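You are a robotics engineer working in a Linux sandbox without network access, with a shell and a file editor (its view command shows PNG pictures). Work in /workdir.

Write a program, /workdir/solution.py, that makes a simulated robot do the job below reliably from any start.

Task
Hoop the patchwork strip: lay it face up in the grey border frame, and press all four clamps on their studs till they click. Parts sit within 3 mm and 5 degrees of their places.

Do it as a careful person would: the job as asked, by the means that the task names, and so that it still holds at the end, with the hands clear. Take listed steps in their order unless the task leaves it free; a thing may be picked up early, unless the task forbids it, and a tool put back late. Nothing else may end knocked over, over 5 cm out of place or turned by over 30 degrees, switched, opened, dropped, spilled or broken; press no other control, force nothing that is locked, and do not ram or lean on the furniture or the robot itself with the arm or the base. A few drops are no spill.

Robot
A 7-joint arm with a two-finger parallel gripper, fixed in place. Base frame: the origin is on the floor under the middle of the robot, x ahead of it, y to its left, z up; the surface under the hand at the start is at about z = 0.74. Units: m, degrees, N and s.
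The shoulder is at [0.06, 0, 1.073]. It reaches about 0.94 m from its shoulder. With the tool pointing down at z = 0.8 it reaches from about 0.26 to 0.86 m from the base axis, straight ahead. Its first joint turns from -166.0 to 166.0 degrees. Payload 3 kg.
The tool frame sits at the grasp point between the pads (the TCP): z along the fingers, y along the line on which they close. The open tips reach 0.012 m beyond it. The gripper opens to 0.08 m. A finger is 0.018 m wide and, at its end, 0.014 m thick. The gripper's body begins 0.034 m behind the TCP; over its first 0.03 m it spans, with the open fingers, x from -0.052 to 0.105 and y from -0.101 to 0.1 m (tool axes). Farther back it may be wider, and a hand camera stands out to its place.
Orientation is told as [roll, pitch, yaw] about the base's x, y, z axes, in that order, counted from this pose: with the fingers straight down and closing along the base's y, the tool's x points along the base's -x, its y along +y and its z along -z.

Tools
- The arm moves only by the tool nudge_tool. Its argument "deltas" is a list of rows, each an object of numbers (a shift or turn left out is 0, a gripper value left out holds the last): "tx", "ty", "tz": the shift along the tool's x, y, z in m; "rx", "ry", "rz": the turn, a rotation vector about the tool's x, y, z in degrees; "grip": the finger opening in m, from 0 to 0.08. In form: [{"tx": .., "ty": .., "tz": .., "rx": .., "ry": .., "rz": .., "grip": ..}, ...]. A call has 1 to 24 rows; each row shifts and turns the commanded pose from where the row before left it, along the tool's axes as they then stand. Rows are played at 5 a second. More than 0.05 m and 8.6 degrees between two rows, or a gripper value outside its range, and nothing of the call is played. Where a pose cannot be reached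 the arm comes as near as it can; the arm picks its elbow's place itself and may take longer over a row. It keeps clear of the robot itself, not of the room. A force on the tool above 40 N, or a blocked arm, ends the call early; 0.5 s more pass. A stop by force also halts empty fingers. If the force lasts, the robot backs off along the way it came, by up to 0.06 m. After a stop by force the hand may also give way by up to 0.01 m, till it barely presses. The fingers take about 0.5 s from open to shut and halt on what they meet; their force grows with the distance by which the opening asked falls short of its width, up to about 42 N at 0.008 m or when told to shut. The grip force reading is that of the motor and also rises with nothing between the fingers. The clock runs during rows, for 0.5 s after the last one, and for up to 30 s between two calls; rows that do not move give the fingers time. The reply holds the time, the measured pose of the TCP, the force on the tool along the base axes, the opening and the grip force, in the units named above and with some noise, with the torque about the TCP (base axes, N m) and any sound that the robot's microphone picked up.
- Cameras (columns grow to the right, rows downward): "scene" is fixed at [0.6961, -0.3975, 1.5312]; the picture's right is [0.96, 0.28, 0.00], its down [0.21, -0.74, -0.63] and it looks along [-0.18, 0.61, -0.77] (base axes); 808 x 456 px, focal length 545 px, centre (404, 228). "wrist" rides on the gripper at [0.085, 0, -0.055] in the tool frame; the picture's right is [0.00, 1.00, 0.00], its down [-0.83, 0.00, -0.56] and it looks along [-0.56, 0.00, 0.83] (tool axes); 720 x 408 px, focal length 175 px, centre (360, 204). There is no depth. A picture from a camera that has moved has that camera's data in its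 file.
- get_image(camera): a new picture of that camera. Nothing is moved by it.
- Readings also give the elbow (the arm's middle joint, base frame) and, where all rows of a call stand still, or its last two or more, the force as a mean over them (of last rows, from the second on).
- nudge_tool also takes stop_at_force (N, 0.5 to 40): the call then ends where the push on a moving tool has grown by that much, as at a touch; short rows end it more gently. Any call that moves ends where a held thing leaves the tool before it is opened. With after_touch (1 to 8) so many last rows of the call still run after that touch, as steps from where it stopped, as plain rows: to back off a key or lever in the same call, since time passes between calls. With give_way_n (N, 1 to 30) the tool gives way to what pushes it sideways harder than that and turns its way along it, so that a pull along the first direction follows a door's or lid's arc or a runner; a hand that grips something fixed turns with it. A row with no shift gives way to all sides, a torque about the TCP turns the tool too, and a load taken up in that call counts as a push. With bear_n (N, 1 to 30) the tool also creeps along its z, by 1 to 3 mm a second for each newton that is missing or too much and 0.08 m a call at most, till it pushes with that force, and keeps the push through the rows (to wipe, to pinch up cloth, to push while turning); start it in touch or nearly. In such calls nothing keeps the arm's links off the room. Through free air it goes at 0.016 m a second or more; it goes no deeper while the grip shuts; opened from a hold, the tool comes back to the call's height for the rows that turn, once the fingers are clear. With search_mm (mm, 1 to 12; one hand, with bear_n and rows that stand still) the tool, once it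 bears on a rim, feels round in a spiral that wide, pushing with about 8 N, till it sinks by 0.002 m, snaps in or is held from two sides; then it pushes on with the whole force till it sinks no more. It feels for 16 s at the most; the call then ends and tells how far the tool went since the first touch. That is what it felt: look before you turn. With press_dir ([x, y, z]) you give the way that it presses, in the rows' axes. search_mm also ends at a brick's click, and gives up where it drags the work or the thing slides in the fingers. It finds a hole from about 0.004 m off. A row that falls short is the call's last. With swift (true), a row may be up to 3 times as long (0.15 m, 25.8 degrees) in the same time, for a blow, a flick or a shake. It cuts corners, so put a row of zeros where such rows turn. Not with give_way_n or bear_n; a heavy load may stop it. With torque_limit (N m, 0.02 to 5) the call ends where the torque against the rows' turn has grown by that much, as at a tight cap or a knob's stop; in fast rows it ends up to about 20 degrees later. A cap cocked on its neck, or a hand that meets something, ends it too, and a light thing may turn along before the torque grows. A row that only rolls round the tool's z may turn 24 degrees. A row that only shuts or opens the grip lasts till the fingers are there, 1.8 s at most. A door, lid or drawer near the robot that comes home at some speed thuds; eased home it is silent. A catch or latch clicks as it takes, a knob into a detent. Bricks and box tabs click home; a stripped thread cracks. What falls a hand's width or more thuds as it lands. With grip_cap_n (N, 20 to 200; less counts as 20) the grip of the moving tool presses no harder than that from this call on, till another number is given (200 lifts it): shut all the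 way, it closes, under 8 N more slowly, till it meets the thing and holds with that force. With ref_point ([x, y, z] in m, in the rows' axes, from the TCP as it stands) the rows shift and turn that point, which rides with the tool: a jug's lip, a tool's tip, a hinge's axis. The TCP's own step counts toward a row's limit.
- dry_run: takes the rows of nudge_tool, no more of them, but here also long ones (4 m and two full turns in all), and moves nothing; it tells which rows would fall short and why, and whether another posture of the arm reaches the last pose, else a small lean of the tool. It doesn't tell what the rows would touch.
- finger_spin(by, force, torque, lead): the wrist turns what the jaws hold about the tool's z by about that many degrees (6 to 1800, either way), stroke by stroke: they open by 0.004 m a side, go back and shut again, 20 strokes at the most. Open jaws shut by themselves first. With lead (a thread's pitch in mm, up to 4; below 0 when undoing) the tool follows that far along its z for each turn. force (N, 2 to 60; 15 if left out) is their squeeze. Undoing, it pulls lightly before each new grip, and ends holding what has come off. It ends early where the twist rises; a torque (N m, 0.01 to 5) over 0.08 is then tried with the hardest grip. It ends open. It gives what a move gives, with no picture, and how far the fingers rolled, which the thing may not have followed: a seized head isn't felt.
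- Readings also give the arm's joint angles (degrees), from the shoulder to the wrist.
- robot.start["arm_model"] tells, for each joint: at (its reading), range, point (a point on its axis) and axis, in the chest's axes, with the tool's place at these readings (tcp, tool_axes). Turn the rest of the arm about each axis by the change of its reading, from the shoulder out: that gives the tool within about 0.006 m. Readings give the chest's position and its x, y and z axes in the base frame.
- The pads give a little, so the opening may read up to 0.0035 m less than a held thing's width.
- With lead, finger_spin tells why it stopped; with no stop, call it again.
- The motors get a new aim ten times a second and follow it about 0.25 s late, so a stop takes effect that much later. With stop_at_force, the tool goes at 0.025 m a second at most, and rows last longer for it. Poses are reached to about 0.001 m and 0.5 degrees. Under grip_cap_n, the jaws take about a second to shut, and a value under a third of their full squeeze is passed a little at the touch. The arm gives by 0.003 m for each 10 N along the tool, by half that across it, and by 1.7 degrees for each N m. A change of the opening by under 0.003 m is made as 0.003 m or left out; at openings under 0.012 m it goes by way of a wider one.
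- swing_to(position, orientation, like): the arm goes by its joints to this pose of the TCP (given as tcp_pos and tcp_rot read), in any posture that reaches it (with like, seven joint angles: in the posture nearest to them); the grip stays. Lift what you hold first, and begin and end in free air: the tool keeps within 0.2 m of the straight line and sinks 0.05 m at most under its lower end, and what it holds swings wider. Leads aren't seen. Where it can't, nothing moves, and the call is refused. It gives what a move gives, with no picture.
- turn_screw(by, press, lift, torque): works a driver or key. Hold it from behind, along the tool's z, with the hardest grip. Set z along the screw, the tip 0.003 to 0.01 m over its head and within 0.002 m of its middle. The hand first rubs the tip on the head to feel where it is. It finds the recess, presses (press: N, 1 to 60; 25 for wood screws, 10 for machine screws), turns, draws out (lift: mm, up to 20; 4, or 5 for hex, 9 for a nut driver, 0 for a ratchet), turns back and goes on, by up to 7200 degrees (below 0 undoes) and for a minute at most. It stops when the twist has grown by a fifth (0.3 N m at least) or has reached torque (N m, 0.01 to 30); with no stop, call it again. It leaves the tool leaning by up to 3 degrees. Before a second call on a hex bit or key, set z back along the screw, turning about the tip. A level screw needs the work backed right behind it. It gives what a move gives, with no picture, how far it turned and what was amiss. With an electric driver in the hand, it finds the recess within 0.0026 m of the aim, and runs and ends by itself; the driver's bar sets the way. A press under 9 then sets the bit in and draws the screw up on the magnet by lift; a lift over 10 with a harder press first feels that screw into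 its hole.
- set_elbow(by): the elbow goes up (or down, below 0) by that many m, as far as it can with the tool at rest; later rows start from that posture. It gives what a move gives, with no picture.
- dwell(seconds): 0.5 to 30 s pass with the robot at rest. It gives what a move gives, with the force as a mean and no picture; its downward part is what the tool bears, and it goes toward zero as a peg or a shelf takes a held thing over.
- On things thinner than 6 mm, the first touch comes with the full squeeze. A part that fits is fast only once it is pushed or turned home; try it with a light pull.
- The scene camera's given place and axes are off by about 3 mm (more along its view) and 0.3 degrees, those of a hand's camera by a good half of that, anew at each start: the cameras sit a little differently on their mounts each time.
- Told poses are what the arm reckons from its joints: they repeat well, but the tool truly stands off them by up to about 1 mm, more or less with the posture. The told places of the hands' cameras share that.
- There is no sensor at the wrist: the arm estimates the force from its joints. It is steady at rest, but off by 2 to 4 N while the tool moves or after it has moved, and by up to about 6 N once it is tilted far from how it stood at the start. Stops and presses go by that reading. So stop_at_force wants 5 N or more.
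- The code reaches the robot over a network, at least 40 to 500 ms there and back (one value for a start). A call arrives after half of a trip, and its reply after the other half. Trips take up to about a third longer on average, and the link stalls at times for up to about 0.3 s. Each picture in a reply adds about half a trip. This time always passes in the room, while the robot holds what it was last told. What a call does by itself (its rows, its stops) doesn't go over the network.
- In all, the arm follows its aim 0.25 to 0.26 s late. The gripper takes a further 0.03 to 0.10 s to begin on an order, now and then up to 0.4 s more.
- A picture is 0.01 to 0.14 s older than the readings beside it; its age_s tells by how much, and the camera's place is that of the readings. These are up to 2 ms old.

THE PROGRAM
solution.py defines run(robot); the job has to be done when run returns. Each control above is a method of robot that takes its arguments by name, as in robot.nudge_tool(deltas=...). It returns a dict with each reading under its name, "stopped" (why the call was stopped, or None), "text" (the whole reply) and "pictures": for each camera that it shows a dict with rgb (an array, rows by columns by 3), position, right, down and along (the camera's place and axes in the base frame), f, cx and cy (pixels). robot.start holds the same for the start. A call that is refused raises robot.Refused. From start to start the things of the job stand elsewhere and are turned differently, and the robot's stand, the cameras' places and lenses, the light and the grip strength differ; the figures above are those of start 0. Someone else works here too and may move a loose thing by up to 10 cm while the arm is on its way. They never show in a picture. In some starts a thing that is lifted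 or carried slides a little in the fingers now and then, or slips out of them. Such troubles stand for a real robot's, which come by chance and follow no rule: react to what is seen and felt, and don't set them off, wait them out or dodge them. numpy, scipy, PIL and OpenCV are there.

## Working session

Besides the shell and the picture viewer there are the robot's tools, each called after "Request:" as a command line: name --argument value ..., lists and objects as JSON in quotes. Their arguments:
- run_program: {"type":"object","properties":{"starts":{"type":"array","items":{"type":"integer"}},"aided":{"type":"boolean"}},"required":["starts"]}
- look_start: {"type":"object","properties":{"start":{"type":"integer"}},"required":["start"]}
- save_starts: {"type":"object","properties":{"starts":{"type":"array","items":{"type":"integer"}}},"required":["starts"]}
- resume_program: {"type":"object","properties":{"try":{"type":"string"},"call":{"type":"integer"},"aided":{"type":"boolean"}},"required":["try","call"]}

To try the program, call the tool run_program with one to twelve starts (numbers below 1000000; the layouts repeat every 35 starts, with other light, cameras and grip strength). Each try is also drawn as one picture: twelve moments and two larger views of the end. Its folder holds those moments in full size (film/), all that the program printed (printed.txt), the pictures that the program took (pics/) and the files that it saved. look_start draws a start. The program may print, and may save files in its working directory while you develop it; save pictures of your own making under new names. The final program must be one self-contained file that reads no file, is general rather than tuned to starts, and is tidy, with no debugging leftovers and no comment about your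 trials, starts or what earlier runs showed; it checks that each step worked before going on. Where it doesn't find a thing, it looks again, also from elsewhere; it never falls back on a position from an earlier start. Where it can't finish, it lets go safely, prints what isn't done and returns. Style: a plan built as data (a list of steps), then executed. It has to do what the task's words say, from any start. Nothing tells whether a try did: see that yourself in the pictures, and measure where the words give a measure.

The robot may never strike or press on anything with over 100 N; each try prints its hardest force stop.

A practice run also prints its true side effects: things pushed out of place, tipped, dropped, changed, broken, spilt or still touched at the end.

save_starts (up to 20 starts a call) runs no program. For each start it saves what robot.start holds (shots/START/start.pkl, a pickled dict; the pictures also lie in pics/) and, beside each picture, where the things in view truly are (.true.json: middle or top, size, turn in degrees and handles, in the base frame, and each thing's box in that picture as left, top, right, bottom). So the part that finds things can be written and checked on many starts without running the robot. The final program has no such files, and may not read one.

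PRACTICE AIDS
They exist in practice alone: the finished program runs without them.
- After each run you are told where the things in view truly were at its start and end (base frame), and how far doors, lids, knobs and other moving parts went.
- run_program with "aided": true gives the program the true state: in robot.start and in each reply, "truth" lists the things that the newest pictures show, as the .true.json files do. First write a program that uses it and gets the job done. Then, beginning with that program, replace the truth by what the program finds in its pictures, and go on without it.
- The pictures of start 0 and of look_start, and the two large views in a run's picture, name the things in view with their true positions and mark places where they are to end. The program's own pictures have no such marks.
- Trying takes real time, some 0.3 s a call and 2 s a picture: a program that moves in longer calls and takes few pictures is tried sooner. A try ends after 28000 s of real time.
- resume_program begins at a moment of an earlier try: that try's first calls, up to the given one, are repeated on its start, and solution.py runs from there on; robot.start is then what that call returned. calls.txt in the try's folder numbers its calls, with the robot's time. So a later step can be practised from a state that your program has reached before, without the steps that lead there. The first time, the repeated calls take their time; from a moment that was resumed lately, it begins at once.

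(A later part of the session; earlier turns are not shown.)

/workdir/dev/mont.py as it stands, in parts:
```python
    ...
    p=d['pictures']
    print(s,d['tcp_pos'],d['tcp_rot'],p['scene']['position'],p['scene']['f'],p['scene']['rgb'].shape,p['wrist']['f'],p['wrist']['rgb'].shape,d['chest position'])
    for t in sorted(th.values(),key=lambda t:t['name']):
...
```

View /workdir/dev/a.png

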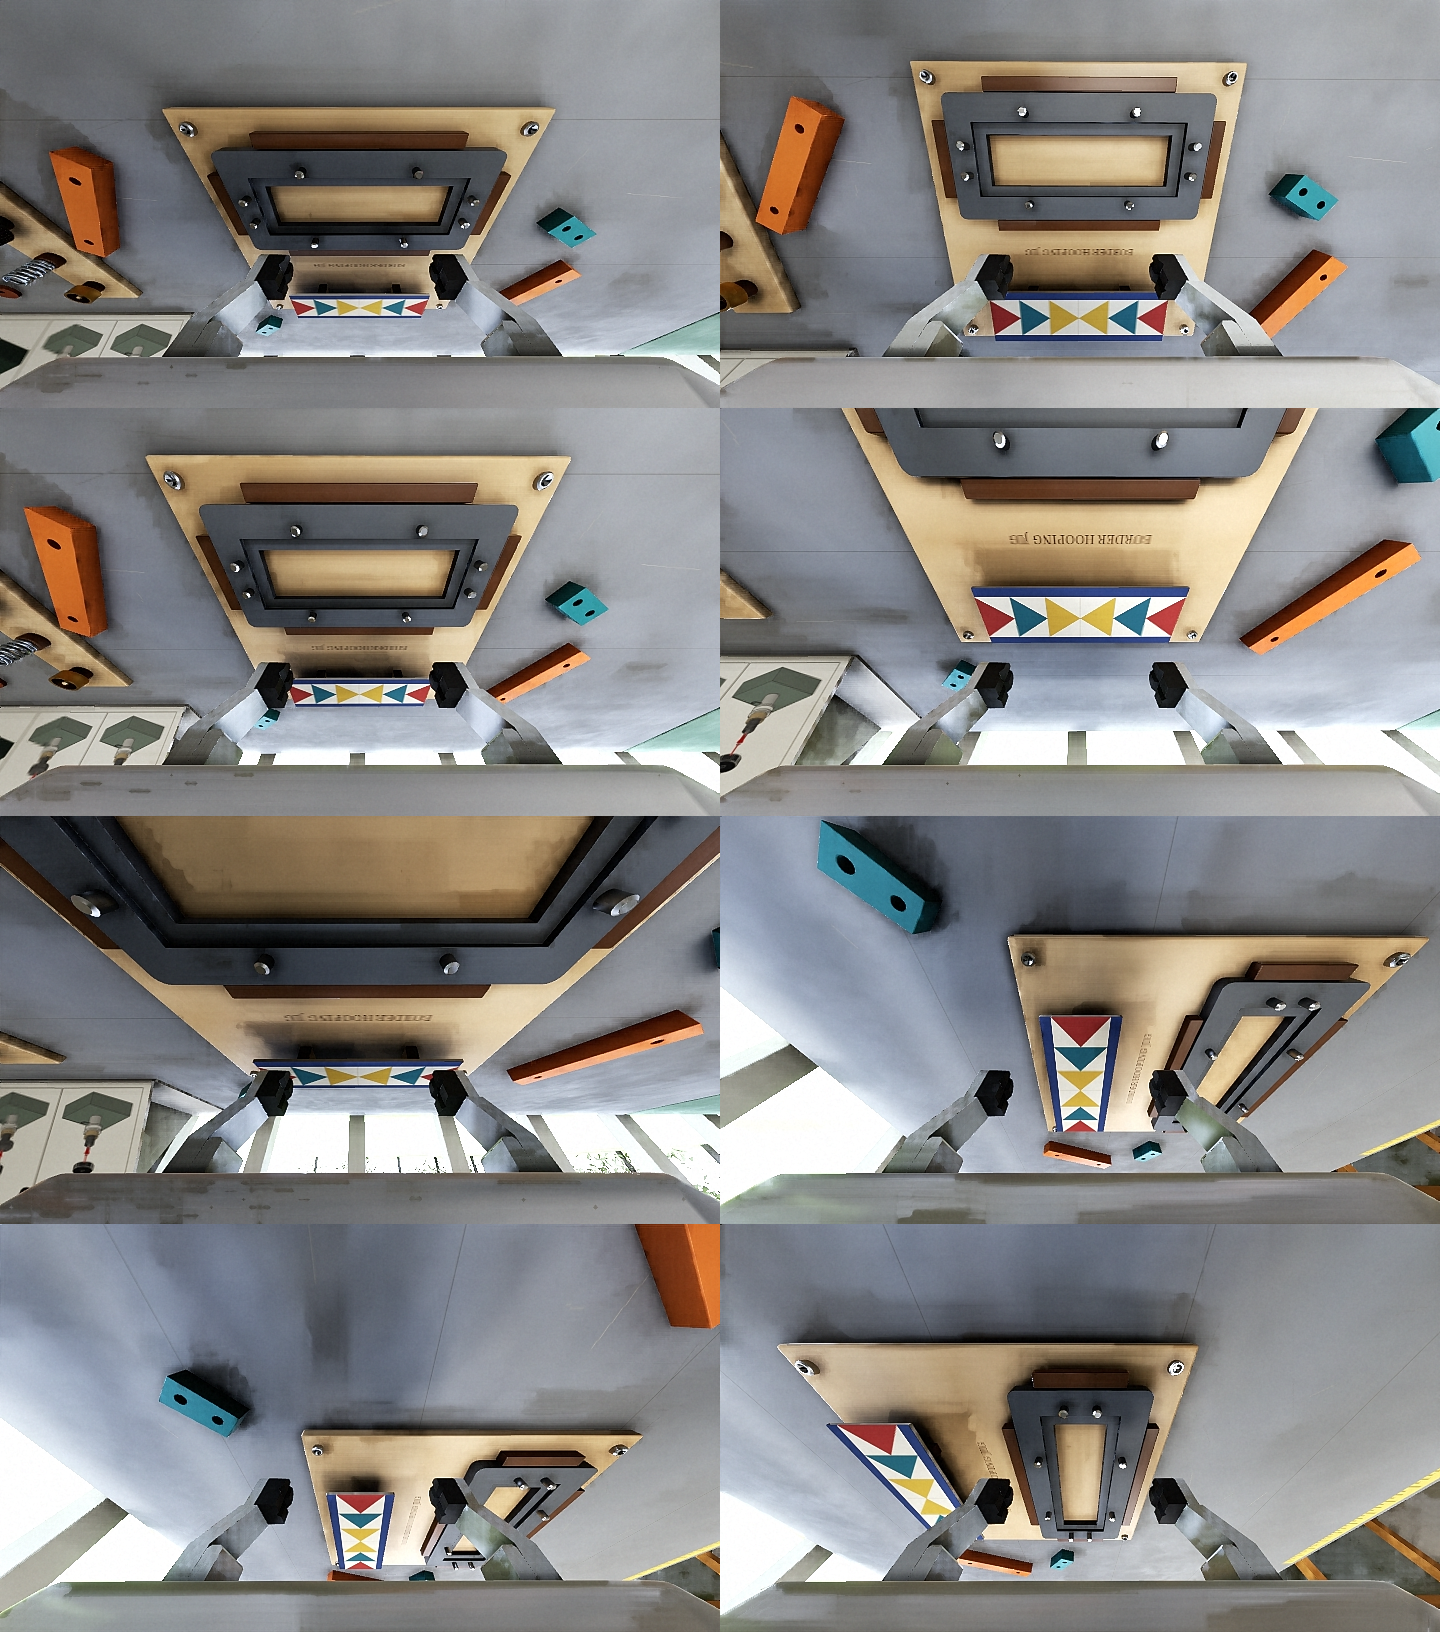

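```bash
cd /workdir; cat > dev/vis.py <<'E'
import pickle,cv2,numpy as np
def proj(p,X):
    q=np.asarray(X,float)-p['position']; d=q@p['along']
    return np.stack([p['cx']+p['f']*(q@p['right'])/d,p['cy']+p['f']*(q@p['down'])/d],-1)
def ray(p,u,v): return p['along']+p['right']*(u-p['cx'])/p['f']+p['down']*(v-p['cy'])/p['f']
def hit(p,u,v,z):
    r=ray(p,u,v); return p['position']+r*(z-p['position'][2])/r[2]
def rect(p,c,z,w,h,res=0.0002,off=-0.5):
    # image right = +y, image down = +x
    ys=c[1]+(np.arange(int(w/res))-int(w/res)/2+.5)*res; xs=c[0]+(np.arange(int(h/res))-int(h/res)/2+.5)*res
    X=np.stack([xs[:,None]+0*ys,ys+0*xs[:,None],np.full((len(xs),len(ys)),z)],-1)
    uv=(proj(p,X)+off).astype(np.float32)
    return cv2.remap(p['rgb'][...,::-1].copy(),uv[...,0],uv[...,1],cv2.INTER_CUBIC)
def grid(im,res=0.0002,step=0.01):
    im=im.copy();h,w=im.shape[:2]
    for k in range(-30,31):
        x=int(round(w/2+k*step/res)); y=int(round(h/2+k*step/res))
        if 0<=x<w: im[:12,x]=(0,255,0); im[-12:,x]=(0,255,0); cv2.putText(im,str(k*10),(x-8,24),0,.35,(0,255,0))
        if 0<=y<h: im[y,:12]=(0,255,0); im[y,-12:]=(0,255,0); cv2.putText(im,str(k*10),(14,y+3),0,.35,(0,255,0))
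    return im
E
python3 - <<'E'
import sys; sys.path.insert(0,'dev')
from vis import *
S=[s['pictures']['wrist'] for s in pickle.load(open('runs/004_start0/shots.pkl','rb'))]
g=lambda im:(255*(im/255)**0.6).astype(np.uint8)
ims=[grid(g(rect(S[i],(0.613,0.187),0.759,0.26,0.13))) for i in (2,3,8)]
cv2.imwrite('dev/a.png',np.vstack(ims))
E
```

```text
(no output)
```

View /workdir/dev/a.png

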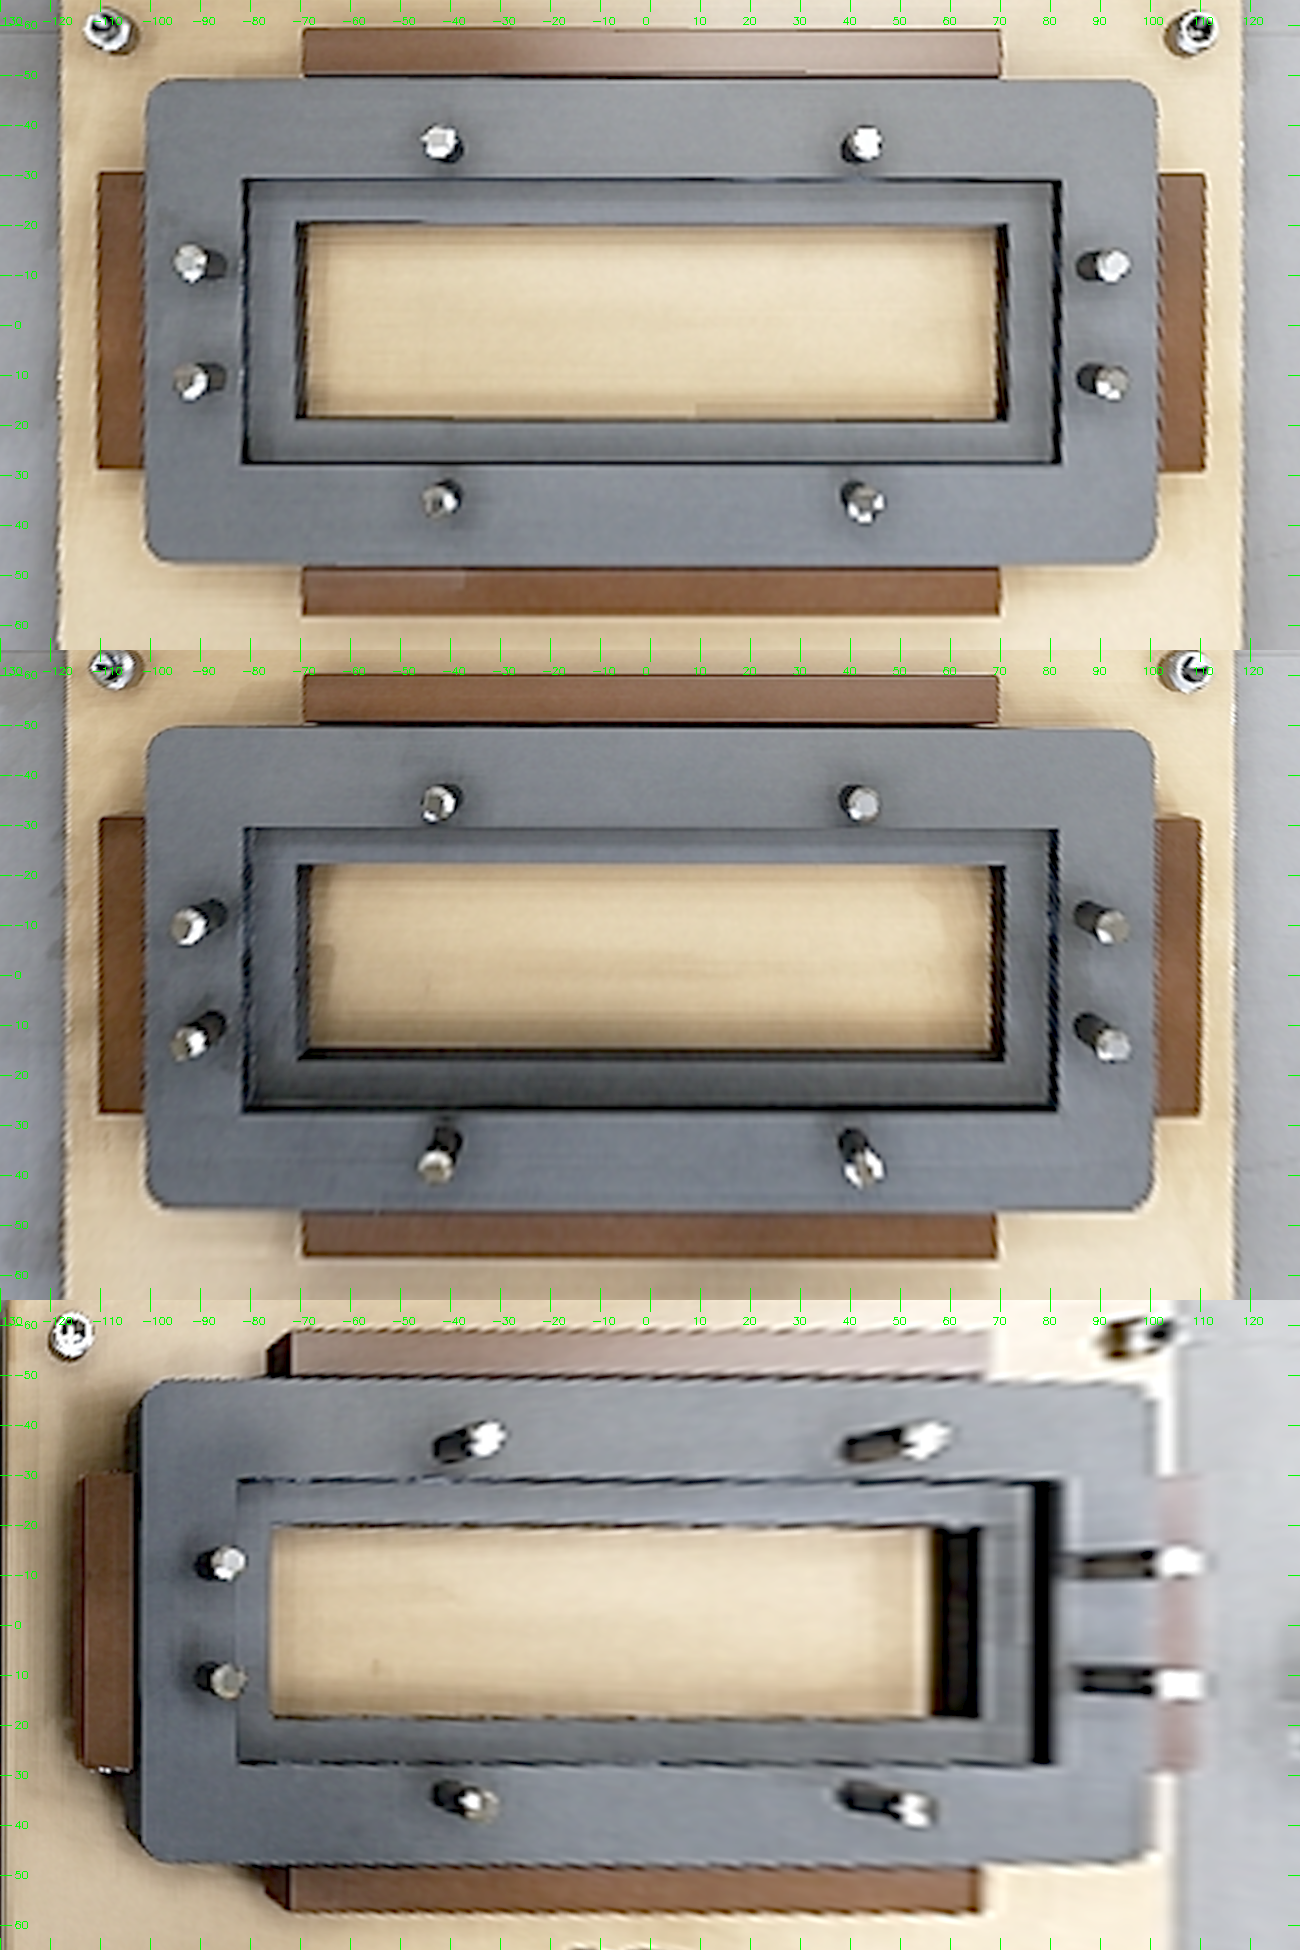

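```bash
cd /workdir; cat > dev/base.py <<'E'
import numpy as np, pickle
from scipy.spatial.transform import Rotation as Rot
DOWN=np.diag([-1.,1,-1])
def rot_of(rpy): return Rot.from_euler('xyz',rpy,degrees=True).as_matrix()@DOWN
def brief(r):
    return ' | '.join(l for l in r['text'].split('\n') if not l.startswith(('chest','elbow','joints allow','joint angles')))
class Arm:
    def __init__(s,robot):
        s.r=robot; s.last=robot.start; s.shots=[]
    @property
    def p(s): return np.array(s.last['tcp_pos'])
    @property
    def R(s): return rot_of(s.last['tcp_rot'])
    def rows(s,p,R,step=0.045,ang=8):
        p=np.array(p,float); rv=Rot.from_matrix(s.R.T@R).as_rotvec()
        n=int(max(1,np.ceil(np.linalg.norm(p-s.p)/step),np.ceil(np.degrees(np.linalg.norm(rv))/ang)))
        out=[];Rc=s.R
        for i in range(n):
            t=Rc.T@(p-s.p)/n; d=np.degrees(rv/n)
            out.append(dict(tx=t[0],ty=t[1],tz=t[2],rx=d[0],ry=d[1],rz=d[2])); Rc=Rc@Rot.from_rotvec(rv/n).as_matrix()
        return [{k:float(v) for k,v in r.items()} for r in out]
    def raw(s,rows,tag='',**kw):
        s.last=s.r.nudge_tool(deltas=rows,**kw); print(tag,'::',brief(s.last)); return s.last
    def go(s,p,rpy,step=0.045,grip=None,**kw):
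        R=rot_of(rpy); rows=s.rows(p,R,step)
        if grip is not None: rows[0]['grip']=grip
        for i in range(0,len(rows),24):
            s.raw(rows[i:i+24],f'go {np.round(p,4)} {rpy}',**kw)
        return s.last
    def fine(s,p,rpy,n=2):
        for i in range(n): s.go(p,rpy)
    def grip(s,g,**kw): return s.raw([{'grip':g},{}],f'grip {g}',**kw)
    def shot(s,tag,cam='wrist'):
        r=s.r.get_image(camera=cam); s.shots.append(dict(tag=tag,pic=r['pictures'][cam],truth=r.get('truth'),last={k:v for k,v in s.last.items() if k not in('pictures','truth')}))
        pickle.dump(s.shots,open('shots.pkl','wb'))
        if r.get('truth'): print(tag,[(t['name'],t['centre'],t['yaw'],t['tilt'],t['foot_top_z']) for t in r['truth'] if 'strip' in t['name'] or 'clamp' in t['name']])
E
cat dev/base.py > solution.py; cat >> solution.py <<'E'
def run(robot):
    a=Arm(robot)
    fx,fy=0.613,0.187; sx=0.753
    a.go((sx,fy,0.83),(0,0,90),grip=0.07)
    a.fine((sx,fy,0.83),(0,0,90),3)
    a.shot('above strip')
    a.go((sx,fy,0.7755),(0,0,90),step=0.02)
    a.fine((sx,fy,0.7755),(0,0,90),2)
    a.shot('at strip')
    a.grip(0.06)
    a.grip(0.053,grip_cap_n=20)
    a.shot('gripped')
    a.go((sx,fy,0.80),(0,0,90),step=0.01)
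    a.shot('lifted')
    a.go((fx,fy,0.80),(0,0,90),step=0.03)
    a.go((fx,fy,0.785),(0,0,90),step=0.01)
    a.fine((fx,fy,0.785),(0,0,90),2)
    a.shot('over frame')
    a.go((fx,fy,0.765),(0,0,90),step=0.002,stop_at_force=6)
    a.shot('touch')
    a.grip(0.062)
    a.shot('released')
    a.go((fx,fy,0.82),(0,0,90),step=0.02)
    a.shot('up')
    a.go((fx+0.06,fy,0.82),(0,20,0),grip=0.08)
    a.shot('check')
    a.go((0.622+.05,-0.051,0.80),(0,20,0))
    a.shot('long')
    a.go((0.643+.04,0.386,0.83),(0,20,0))
    a.go((0.643+.04,0.386,0.785),(0,20,0))
    a.shot('short')
E
```

```text
(no output)
```

Request:
run_program --starts '[0]' --aided true

```text
start 0: the program ran to its end; ended at 36 s after 32 calls; force stops 0; side effects: none; picture: runs/005_start0/film.png
truly, at the start (base frame, m): patchwork strip middle [0.753, 0.187, 0.766], turned -90.0 degrees; long frame clamp middle [0.755, 0.401, 0.747], turned -30.0 degrees; long frame clamp middle [0.622, -0.051, 0.747], turned 145.0 degrees; short frame clamp middle [0.643, 0.386, 0.747], turned 150.0 degrees; short frame clamp middle [0.856, 0.038, 0.747], turned 47.0 degrees; thumb nut middle [0.58, -0.143, 0.762], turned -90.0 degrees; border frame middle [0.613, 0.187, 0.758], turned -90.0 degrees; number ring middle [0.632, -0.143, 0.76], turned -90.0 degrees; tension spring middle [0.684, -0.143, 0.766], turned -90.0 degrees; parts board middle [0.658, -0.143, 0.752], turned 0.0 degrees; spring cup middle [0.736, -0.143, 0.76], turned -90.0 degrees
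truly, at the end (base frame, m): patchwork strip middle [0.613, 0.186, 0.758], turned -90.0 degrees; long frame clamp middle [0.755, 0.401, 0.747], turned -30.0 degrees; long frame clamp middle [0.622, -0.051, 0.747], turned 145.0 degrees; short frame clamp middle [0.643, 0.386, 0.747], turned 150.0 degrees; short frame clamp middle [0.856, 0.038, 0.747], turned 47.0 degrees; border frame middle [0.614, 0.187, 0.758], turned -90.0 degrees
[0.613 0.187 0.82 ] (0, 0, 90) :: time_s: 25.7 | tcp_pos: [0.6126, 0.1872, 0.8197] | tcp_rot: [0.2, 0.0, 89.7] | ft_force: [0.4, 0.6, -2.2] | moment: [0.02, -0.16, 0.14] | finger_gap: 0.0614 | finger_force: 0.0
up [('patchwork strip', [0.613, 0.186, 0.758], -90.0, 1, [0.755, 0.761]), ('long frame clamp', [0.755, 0.401, 0.747], -30.0, 0, [0.74, 0.754]), ('long frame clamp', [0.622, -0.051, 0.747], 145.0, 0, [0.74, 0.754]), ('short frame clamp', [0.643, 0.386, 0.747], 150.0, 0, [0.74, 0.754]), ('short frame clamp', [0.856, 0.038, 0.747], 47.0, 0, [0.74, 0.754])]
go [0.673 0.187 0.82 ] (0, 20, 0) :: time_s: 29.2 | tcp_pos: [0.673, 0.1875, 0.821] | tcp_rot: [-0.1, 19.9, 0.2] | ft_force: [0.0, 0.4, -1.6] | moment: [0.0, -0.04, 0.13] | finger_gap: 0.0795 | finger_force: 0.1
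check [('patchwork strip', [0.613, 0.186, 0.758], -90.0, 1, [0.755, 0.761]), ('long frame clamp', [0.755, 0.401, 0.747], -30.0, 0, [0.74, 0.754]), ('long frame clamp', [0.622, -0.051, 0.747], 145.0, 0, [0.74, 0.754]), ('short frame clamp', [0.643, 0.386, 0.747], 150.0, 0, [0.74, 0.754]), ('short frame clamp', [0.856, 0.038, 0.747], 47.0, 0, [0.74, 0.754])]
go [ 0.672 -0.051  0.8  ] (0, 20, 0) :: time_s: 31.4 | tcp_pos: [0.6728, -0.0513, 0.7994] | tcp_rot: [0.3, 19.9, 0.1] | ft_force: [-0.5, -0.2, 0.9] | moment: [0.13, -0.27, 0.09] | finger_gap: 0.0795 | finger_force: 0.1
long [('patchwork strip', [0.613, 0.186, 0.758], -90.0, 1, [0.755, 0.761]), ('long frame clamp', [0.755, 0.401, 0.747], -30.0, 0, [0.74, 0.754]), ('long frame clamp', [0.622, -0.051, 0.747], 145.0, 0, [0.74, 0.754]), ('short frame clamp', [0.643, 0.386, 0.747], 150.0, 0, [0.74, 0.754]), ('short frame clamp', [0.856, 0.038, 0.747], 47.0, 0, [0.74, 0.754])]
go [0.683 0.386 0.83 ] (0, 20, 0) :: time_s: 34.7 | tcp_pos: [0.6813, 0.3867, 0.8278] | tcp_rot: [-0.3, 19.9, 0.0] | ft_force: [-0.4, 1.2, -0.4] | moment: [0.04, -0.1, 0.17] | finger_gap: 0.0795 | finger_force: 0.0
go [0.683 0.386 0.785] (0, 20, 0) :: time_s: 35.8 | tcp_pos: [0.6836, 0.3856, 0.786] | tcp_rot: [0.3, 20.2, 0.2] | ft_force: [0.9, 0.4, -1.4] | moment: [0.05, 0.0, 0.11] | finger_gap: 0.0795 | finger_force: 0.0
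short [('patchwork strip', [0.613, 0.186, 0.758], -90.0, 1, [0.755, 0.761]), ('long frame clamp', [0.755, 0.401, 0.747], -30.0, 0, [0.74, 0.754]), ('long frame clamp', [0.622, -0.051, 0.747], 145.0, 0, [0.74, 0.754]), ('short frame clamp', [0.643, 0.386, 0.747], 150.0, 0, [0.74, 0.754]), ('short frame clamp', [0.856, 0.038, 0.747], 47.0, 0, [0.74, 0.754])]
```

```bash
cd /workdir; cut -c1-330 runs/005_start0/printed.txt | sed -e "s/, ('long frame.*//" | head -32; cat > dev/show.py <<'E'
import sys,pickle,cv2,numpy as np
S=pickle.load(open(sys.argv[1]+'/shots.pkl','rb'))
idx=[int(i) for i in sys.argv[2:]] or range(len(S))
ims=[]
for i in idx:
    im=cv2.resize(S[i]['pic']['rgb'][...,::-1].copy(),(720,408)); cv2.putText(im,f"{i} {S[i]['tag']}",(5,20),0,.6,(0,255,0),2); ims.append(im)
if len(ims)%2: ims.append(ims[0]*0)
cv2.imwrite('/workdir/dev/a.png',np.vstack([np.hstack(ims[i:i+2]) for i in range(0,len(ims),2)]))
E
python3 dev/show.py runs/005_start0 0 2 4 5 6 8 9 10
```

```text
go [0.753 0.187 0.83 ] (0, 0, 90) :: time_s: 3.1 | tcp_pos: [0.7523, 0.1879, 0.83] | tcp_rot: [0.1, -0.2, 90.2] | ft_force: [-1.6, -0.4, 0.0] | moment: [0.08, -0.25, 0.13] | finger_gap: 0.0699 | finger_force: 0.0
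go [0.753 0.187 0.83 ] (0, 0, 90) :: time_s: 4.1 | tcp_pos: [0.7534, 0.1865, 0.8304] | tcp_rot: [-0.1, 0.3, 90.1] | ft_force: [-1.3, -0.3, 0.0] | moment: [0.06, -0.13, 0.1] | finger_gap: 0.0699 | finger_force: 0.1
go [0.753 0.187 0.83 ] (0, 0, 90) :: time_s: 5.0 | tcp_pos: [0.7533, 0.1876, 0.8305] | tcp_rot: [0.0, -0.2, 89.6] | ft_force: [-0.9, 0.0, -0.3] | moment: [0.0, -0.09, 0.11] | finger_gap: 0.0699 | finger_force: 0.0
go [0.753 0.187 0.83 ] (0, 0, 90) :: time_s: 6.0 | tcp_pos: [0.7526, 0.1862, 0.8295] | tcp_rot: [0.0, -0.2, 90.1] | ft_force: [-1.4, -0.5, -0.1] | moment: [0.06, -0.2, 0.09] | finger_gap: 0.0699 | finger_force: 0.1
above strip [('patchwork strip', [0.753, 0.187, 0.766], -90.0, 0, [0.765, 0.768])
go [0.753  0.187  0.7755] (0, 0, 90) :: time_s: 7.6 | tcp_pos: [0.7533, 0.187, 0.7763] | tcp_rot: [-0.2, 0.2, 90.1] | ft_force: [-0.8, 0.5, 1.4] | moment: [0.02, -0.14, 0.07] | finger_gap: 0.0699 | finger_force: 0.1
go [0.753  0.187  0.7755] (0, 0, 90) :: time_s: 8.5 | tcp_pos: [0.753, 0.1869, 0.775] | tcp_rot: [-0.1, 0.3, 90.1] | ft_force: [-1.3, 1.1, 0.8] | moment: [-0.12, -0.22, 0.06] | finger_gap: 0.0699 | finger_force: 0.1
go [0.753  0.187  0.7755] (0, 0, 90) :: time_s: 9.4 | tcp_pos: [0.7528, 0.1873, 0.7753] | tcp_rot: [0.5, -0.1, 90.1] | ft_force: [-1.0, 0.4, 0.5] | moment: [0.02, -0.2, 0.08] | finger_gap: 0.0699 | finger_force: 0.2
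at strip [('patchwork strip', [0.753, 0.187, 0.766], -90.0, 0, [0.765, 0.768])
grip 0.06 :: time_s: 10.9 | tcp_pos: [0.7529, 0.1872, 0.7753] | tcp_rot: [0.5, -0.1, 90.1] | ft_force: [-1.1, 0.4, 0.6] | mean force: [-1.1, 0.42, 0.57] | moment: [0.02, -0.2, 0.06] | finger_gap: 0.0599 | finger_force: 0.0
grip 0.053 :: time_s: 12.4 | tcp_pos: [0.7529, 0.1873, 0.7753] | tcp_rot: [0.5, -0.1, 90.1] | ft_force: [-1.1, 0.4, 0.6] | mean force: [-1.1, 0.42, 0.55] | moment: [0.01, -0.2, 0.08] | finger_gap: 0.0544 | finger_force: 5.8
gripped [('patchwork strip', [0.753, 0.187, 0.767], -90.0, 0, [0.765, 0.768])
go [0.753 0.187 0.8  ] (0, 0, 90) :: time_s: 14.1 | tcp_pos: [0.7522, 0.1866, 0.7996] | tcp_rot: [0.1, -0.2, 89.6] | ft_force: [-1.2, 0.7, -1.4] | moment: [0.04, -0.2, 0.1] | finger_gap: 0.0544 | finger_force: 6.5
lifted [('patchwork strip', [0.753, 0.186, 0.791], -90.0, 0, [0.789, 0.793])
go [0.613 0.187 0.8  ] (0, 0, 90) :: time_s: 16.3 | tcp_pos: [0.6132, 0.1862, 0.8004] | tcp_rot: [-0.2, -0.2, 90.1] | ft_force: [0.2, 0.6, -0.8] | moment: [-0.02, -0.04, 0.07] | finger_gap: 0.0544 | finger_force: 6.6
go [0.613 0.187 0.785] (0, 0, 90) :: time_s: 17.4 | tcp_pos: [0.6131, 0.1877, 0.7838] | tcp_rot: [-0.3, 0.2, 90.1] | ft_force: [1.2, 0.9, -1.7] | moment: [-0.06, -0.01, 0.1] | finger_gap: 0.0544 | finger_force: 6.2
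go [0.613 0.187 0.785] (0, 0, 90) :: time_s: 18.4 | tcp_pos: [0.6134, 0.1865, 0.7851] | tcp_rot: [0.3, -0.1, 90.1] | ft_force: [1.5, 1.1, -0.6] | moment: [-0.03, 0.13, 0.04] | finger_gap: 0.0544 | finger_force: 6.8
go [0.613 0.187 0.785] (0, 0, 90) :: time_s: 19.3 | tcp_pos: [0.6131, 0.1876, 0.7848] | tcp_rot: [-0.3, 0.2, 90.1] | ft_force: [0.2, 1.0, -1.2] | moment: [-0.03, -0.04, 0.0] | finger_gap: 0.0544 | finger_force: 6.9
over frame [('patchwork strip', [0.613, 0.187, 0.776], -90.0, 1, [0.774, 0.779])
go [0.613 0.187 0.765] (0, 0, 90) :: time_s: 22.4 | tcp_pos: [0.6135, 0.1864, 0.77] | tcp_rot: [0.2, 0.0, 89.8] | ft_force: [0.2, 1.5, 1.2] | moment: [-0.12, -0.07, 0.13] | finger_gap: 0.0544 | finger_force: 6.2 | stopped in row 10: the force on the tool changed by as much as was asked; the commanded pose now lies on the row's l
touch [('patchwork strip', [0.614, 0.186, 0.761], -90.0, 0, [0.76, 0.763])
grip 0.062 :: time_s: 24.0 | tcp_pos: [0.6135, 0.1863, 0.77] | tcp_rot: [0.2, 0.0, 89.8] | ft_force: [0.6, 1.3, 0.6] | mean force: [0.48, 1.37, 0.71] | moment: [-0.07, -0.05, 0.11] | finger_gap: 0.0614 | finger_force: 0.1
released [('patchwork strip', [0.613, 0.186, 0.758], -90.0, 1, [0.755, 0.761])
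go [0.613 0.187 0.82 ] (0, 0, 90) :: time_s: 25.7 | tcp_pos: [0.6126, 0.1872, 0.8197] | tcp_rot: [0.2, 0.0, 89.7] | ft_force: [0.4, 0.6, -2.2] | moment: [0.02, -0.16, 0.14] | finger_gap: 0.0614 | finger_force: 0.0
up [('patchwork strip', [0.613, 0.186, 0.758], -90.0, 1, [0.755, 0.761])
go [0.673 0.187 0.82 ] (0, 20, 0) :: time_s: 29.2 | tcp_pos: [0.673, 0.1875, 0.821] | tcp_rot: [-0.1, 19.9, 0.2] | ft_force: [0.0, 0.4, -1.6] | moment: [0.0, -0.04, 0.13] | finger_gap: 0.0795 | finger_force: 0.1
check [('patchwork strip', [0.613, 0.186, 0.758], -90.0, 1, [0.755, 0.761])
go [ 0.672 -0.051  0.8  ] (0, 20, 0) :: time_s: 31.4 | tcp_pos: [0.6728, -0.0513, 0.7994] | tcp_rot: [0.3, 19.9, 0.1] | ft_force: [-0.5, -0.2, 0.9] | moment: [0.13, -0.27, 0.09] | finger_gap: 0.0795 | finger_force: 0.1
long [('patchwork strip', [0.613, 0.186, 0.758], -90.0, 1, [0.755, 0.761])
go [0.683 0.386 0.83 ] (0, 20, 0) :: time_s: 34.7 | tcp_pos: [0.6813, 0.3867, 0.8278] | tcp_rot: [-0.3, 19.9, 0.0] | ft_force: [-0.4, 1.2, -0.4] | moment: [0.04, -0.1, 0.17] | finger_gap: 0.0795 | finger_force: 0.0
go [0.683 0.386 0.785] (0, 20, 0) :: time_s: 35.8 | tcp_pos: [0.6836, 0.3856, 0.786] | tcp_rot: [0.3, 20.2, 0.2] | ft_force: [0.9, 0.4, -1.4] | moment: [0.05, 0.0, 0.11] | finger_gap: 0.0795 | finger_force: 0.0
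short [('patchwork strip', [0.613, 0.186, 0.758], -90.0, 1, [0.755, 0.761])
```

View /workdir/dev/a.png

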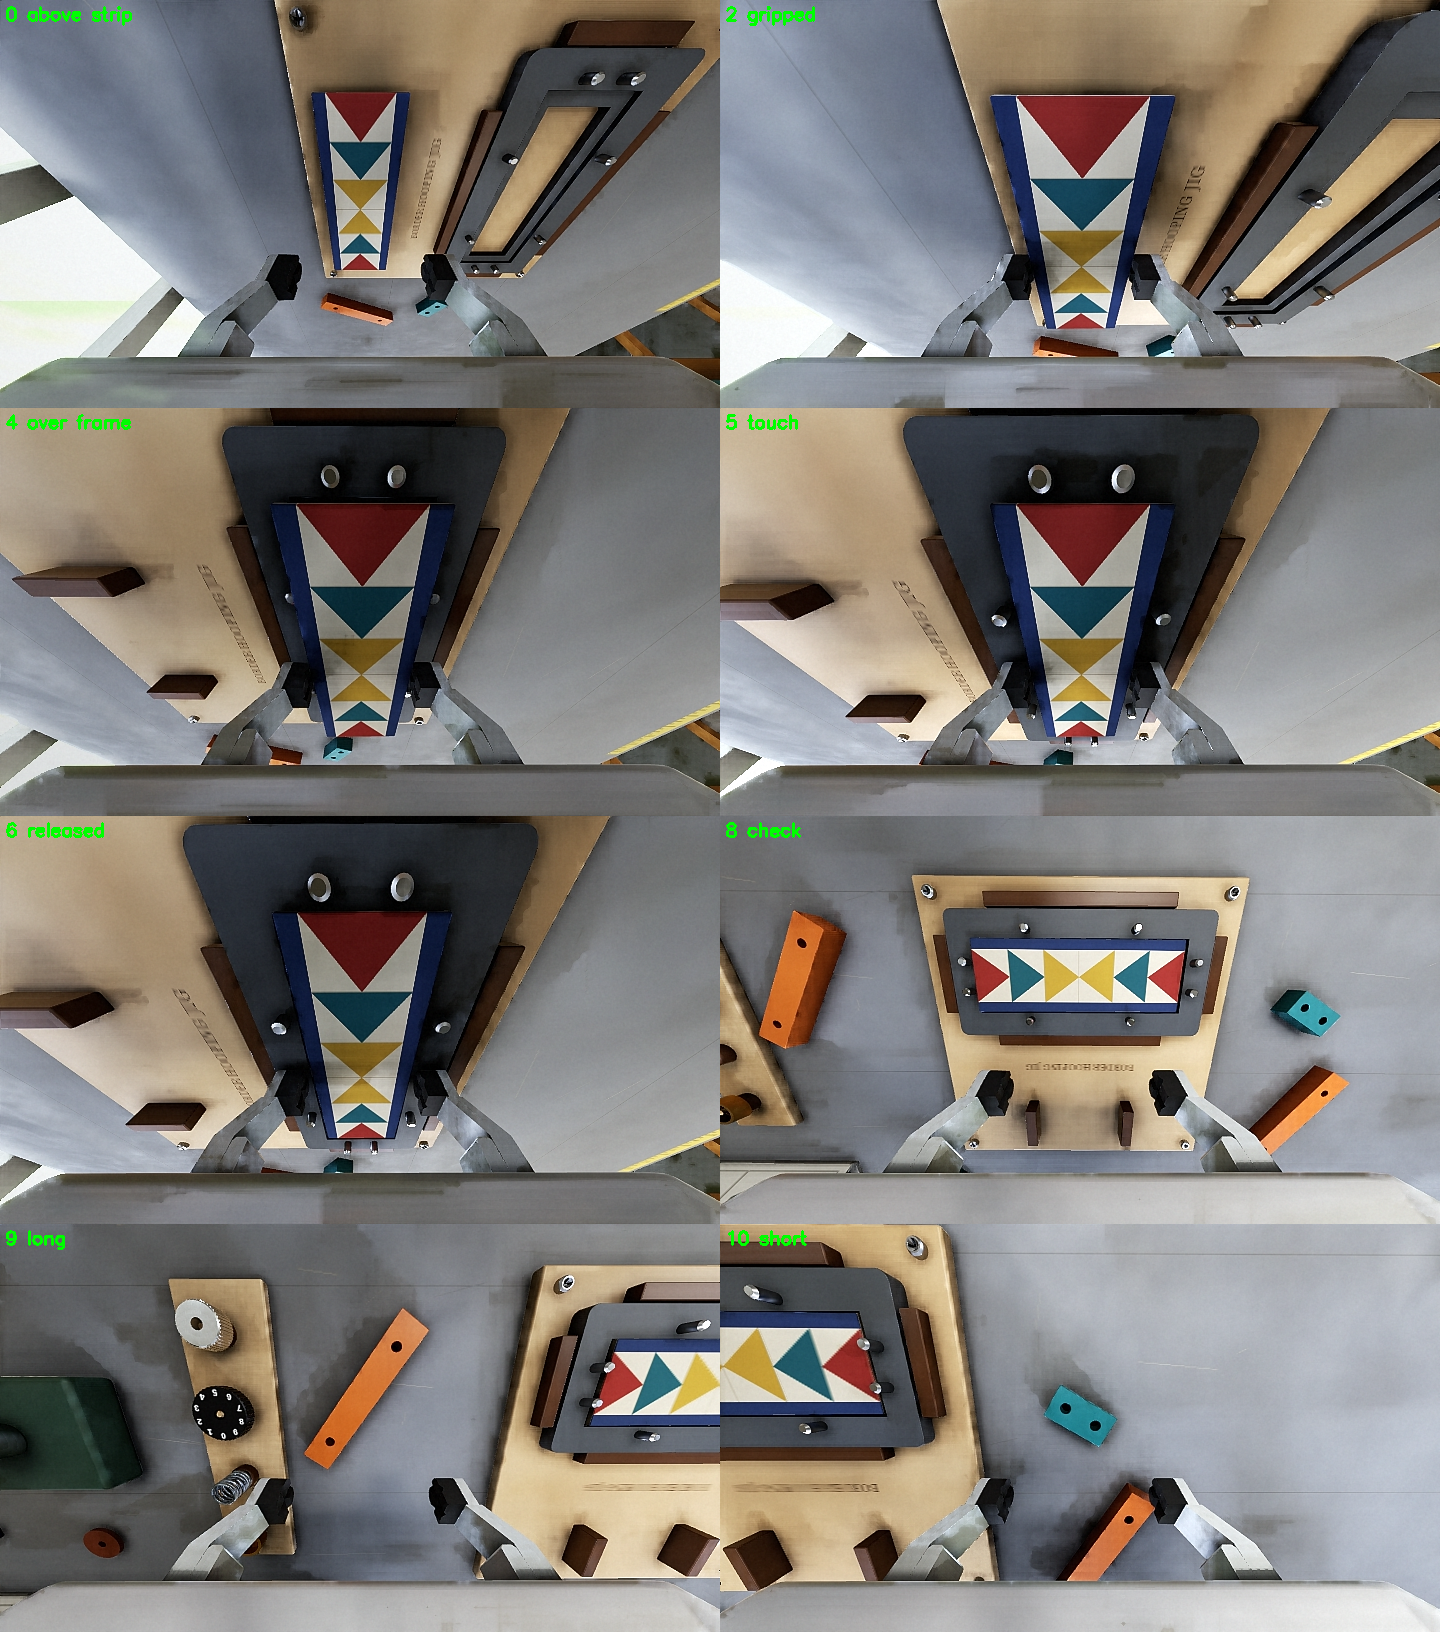

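```bash
cd /workdir; cat dev/base.py > solution.py; cat >> solution.py <<'E'
def run(robot):
    a=Arm(robot)
    pc=a.p.copy(); Rc=a.R.copy()
    def do(rows,tag,**kw):
        nonlocal pc,Rc
        for r in rows:
            pc=pc+Rc@np.array([r.get(k,0) for k in('tx','ty','tz')]); Rc=Rc@Rot.from_rotvec(np.radians([r.get(k,0) for k in('rx','ry','rz')])).as_matrix()
        a.last=robot.nudge_tool(deltas=rows,**kw)
        print(f'{tag:10s}',np.round((a.p-pc)*1e3,1),np.round(np.degrees(Rot.from_matrix(a.R@Rc.T).as_rotvec()),1),a.last['joint angles'],a.last['time_s'])
    do(a.rows((0.613,0.187,0.82),rot_of((0,0,90))),'go')
    for i in range(3): do([{}],'zero')
    for i in range(8): do([{'tx':0.0002}],'x+.2')
    for i in range(8): do([{'tx':-0.0002}],'x-.2')
    for i in range(8): do([{'tz':0.001}],'z+1')
    for i in range(4): do([{'tz':-0.001}],'z-1')
    for i in range(6): do([{'tz':0.001}],'z+1 sf',stop_at_force=6)
    for i in range(6): do([{'ty':0.001*(-1)**i}],'y+-1')
    for i in range(6): do([{'ty':0.001*(-1)**i},{},{},{},{},{}],'y+-1 wait')
    for i in range(6): do([{'tz':0.01*(-1)**(i+1)}],'z+-10')
    for i in range(6): do([{'rz':0.2}],'rz.2')
    for i in range(6): do([{'tz':0.00002}],'z tiny')
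E
```

```text
(no output)
```

Request:
run_program --starts '[0]'

```text
start 0: the program ran to its end; ended at 71 s after 68 calls; force stops 0; side effects: none; picture: runs/006_start0/film.png
truly, at the start (base frame, m): patchwork strip middle [0.753, 0.187, 0.766], turned -90.0 degrees; long frame clamp middle [0.755, 0.401, 0.747], turned -30.0 degrees; long frame clamp middle [0.622, -0.051, 0.747], turned 145.0 degrees; short frame clamp middle [0.643, 0.386, 0.747], turned 150.0 degrees; short frame clamp middle [0.856, 0.038, 0.747], turned 47.0 degrees; thumb nut middle [0.58, -0.143, 0.762], turned -90.0 degrees; border frame middle [0.613, 0.187, 0.758], turned -90.0 degrees; number ring middle [0.632, -0.143, 0.76], turned -90.0 degrees; tension spring middle [0.684, -0.143, 0.766], turned -90.0 degrees; parts board middle [0.658, -0.143, 0.752], turned 0.0 degrees; spring cup middle [0.736, -0.143, 0.76], turned -90.0 degrees
truly, at the end (base frame, m): patchwork strip middle [0.753, 0.187, 0.766], turned -90.0 degrees; long frame clamp middle [0.755, 0.401, 0.747], turned -30.0 degrees; long frame clamp middle [0.622, -0.051, 0.747], turned 145.0 degrees; short frame clamp middle [0.643, 0.386, 0.747], turned 150.0 degrees; short frame clamp middle [0.856, 0.038, 0.747], turned 47.0 degrees; border frame middle [0.613, 0.187, 0.758], turned -90.0 degrees; number ring middle [0.632, -0.143, 0.76], turned -90.0 degrees; thumb nut middle [0.58, -0.143, 0.762], turned -90.0 degrees; parts board middle [0.658, -0.143, 0.752], turned 0.0 degrees; tension spring middle [0.684, -0.143, 0.766], turned -90.0 degrees; spring cup middle [0.736, -0.143, 0.76], turned -90.0 degrees
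] 39.9
y+-1       [-0.5  0.5 -0.2] [0.1 0.  0.2] [11.0, 30.2, 7.5, 119.4, -7.2, 30.8, -66.5] 40.8
y+-1       [-0.6  0.4 -0.1] [0.1 0.  0.2] [10.9, 30.1, 7.5, 119.7, -7.3, 30.6, -66.5] 41.7
y+-1       [-0.7  0.7 -0.3] [0.1 0.  0.2] [10.9, 30.2, 7.5, 119.4, -7.2, 30.8, -66.5] 42.6
y+-1 wait  [-0.8  0.2 -0.3] [0.1 0.  0.2] [10.9, 30.1, 7.5, 119.7, -7.3, 30.7, -66.5] 44.6
y+-1 wait  [-0.8  0.5 -0.2] [0.1 0.  0.2] [10.9, 30.2, 7.5, 119.5, -7.3, 30.8, -66.5] 46.5
y+-1 wait  [-0.6  0.3 -0.3] [0.1 0.  0.2] [10.9, 30.1, 7.5, 119.7, -7.3, 30.7, -66.5] 48.4
y+-1 wait  [-0.8  0.4 -0.3] [0.1 0.  0.2] [10.9, 30.2, 7.5, 119.5, -7.3, 30.8, -66.5] 50.3
y+-1 wait  [-0.8  0.1 -0.4] [0.1 0.  0.2] [10.9, 30.1, 7.5, 119.7, -7.3, 30.7, -66.5] 52.2
y+-1 wait  [-0.7  0.5  0.1] [0.1 0.  0.2] [10.9, 30.2, 7.5, 119.5, -7.3, 30.8, -66.5] 54.1
z+-10      [-0.9  0.4 -0.5] [0.1 0.  0.2] [10.7, 28.9, 7.8, 119.7, -7.0, 31.8, -66.7] 55.0
z+-10      [-0.7  0.6 -0. ] [0.1 0.  0.2] [10.9, 30.2, 7.6, 119.4, -7.3, 30.8, -66.5] 56.0
z+-10      [-0.9  0.5 -0.5] [0.1 0.  0.2] [10.6, 28.9, 7.9, 119.8, -7.1, 31.7, -66.6] 56.9
z+-10      [-0.3  0.3  0.2] [0.1 0.  0.2] [10.8, 30.2, 7.7, 119.4, -7.4, 30.8, -66.4] 57.8
z+-10      [-0.7  0.5 -0.2] [0.1 0.  0.2] [10.5, 28.9, 7.9, 119.7, -7.2, 31.8, -66.6] 58.8
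z+-10      [-0.2  0.4 -0.2] [0.1 0.  0.2] [10.7, 30.2, 7.7, 119.4, -7.5, 30.8, -66.4] 59.7
rz.2       [-0.5  0.3 -0.3] [ 0.1 -0.  -0.1] [10.8, 30.2, 7.6, 119.4, -7.4, 30.8, -66.0] 60.6
rz.2       [-0.5  0.2 -0.3] [ 0.1 -0.   0.1] [10.8, 30.2, 7.6, 119.4, -7.4, 30.8, -66.0] 61.5
rz.2       [-0.5  0.2 -0.3] [ 0.1 -0.   0.3] [10.8, 30.2, 7.6, 119.4, -7.4, 30.8, -66.0] 62.4
rz.2       [-0.5  0.3 -0.3] [ 0.1 -0.   0. ] [10.9, 30.2, 7.5, 119.4, -7.3, 30.8, -65.5] 63.4
rz.2       [-0.4  0.2 -0.3] [ 0.1 -0.   0.2] [10.9, 30.2, 7.5, 119.4, -7.3, 30.8, -65.5] 64.3
rz.2       [-0.5  0.3 -0.3] [ 0.1 -0.  -0.1] [11.0, 30.2, 7.4, 119.4, -7.2, 30.8, -65.1] 65.2
z tiny     [-0.4  0.2 -0.3] [ 0.1 -0.  -0.1] [11.0, 30.2, 7.4, 119.4, -7.2, 30.8, -65.1] 66.2
z tiny     [-0.5  0.2 -0.3] [ 0.1 -0.  -0.1] [11.0, 30.2, 7.4, 119.4, -7.2, 30.8, -65.1] 67.1
z tiny     [-0.5  0.2 -0.2] [ 0.1 -0.  -0.1] [11.0, 30.2, 7.4, 119.4, -7.2, 30.8, -65.1] 68.0
z tiny     [-0.5  0.2 -0.2] [ 0.1 -0.  -0.1] [11.0, 30.2, 7.4, 119.4, -7.2, 30.8, -65.1] 68.9
z tiny     [-0.5  0.2 -0.2] [ 0.1 -0.  -0.1] [11.0, 30.2, 7.4, 119.4, -7.2, 30.8, -65.1] 69.8
z tiny     [-0.5  0.2 -0.2] [ 0.1 -0.  -0.1] [11.0, 30.2, 7.4, 119.4, -7.2, 30.8, -65.1] 70.7
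```

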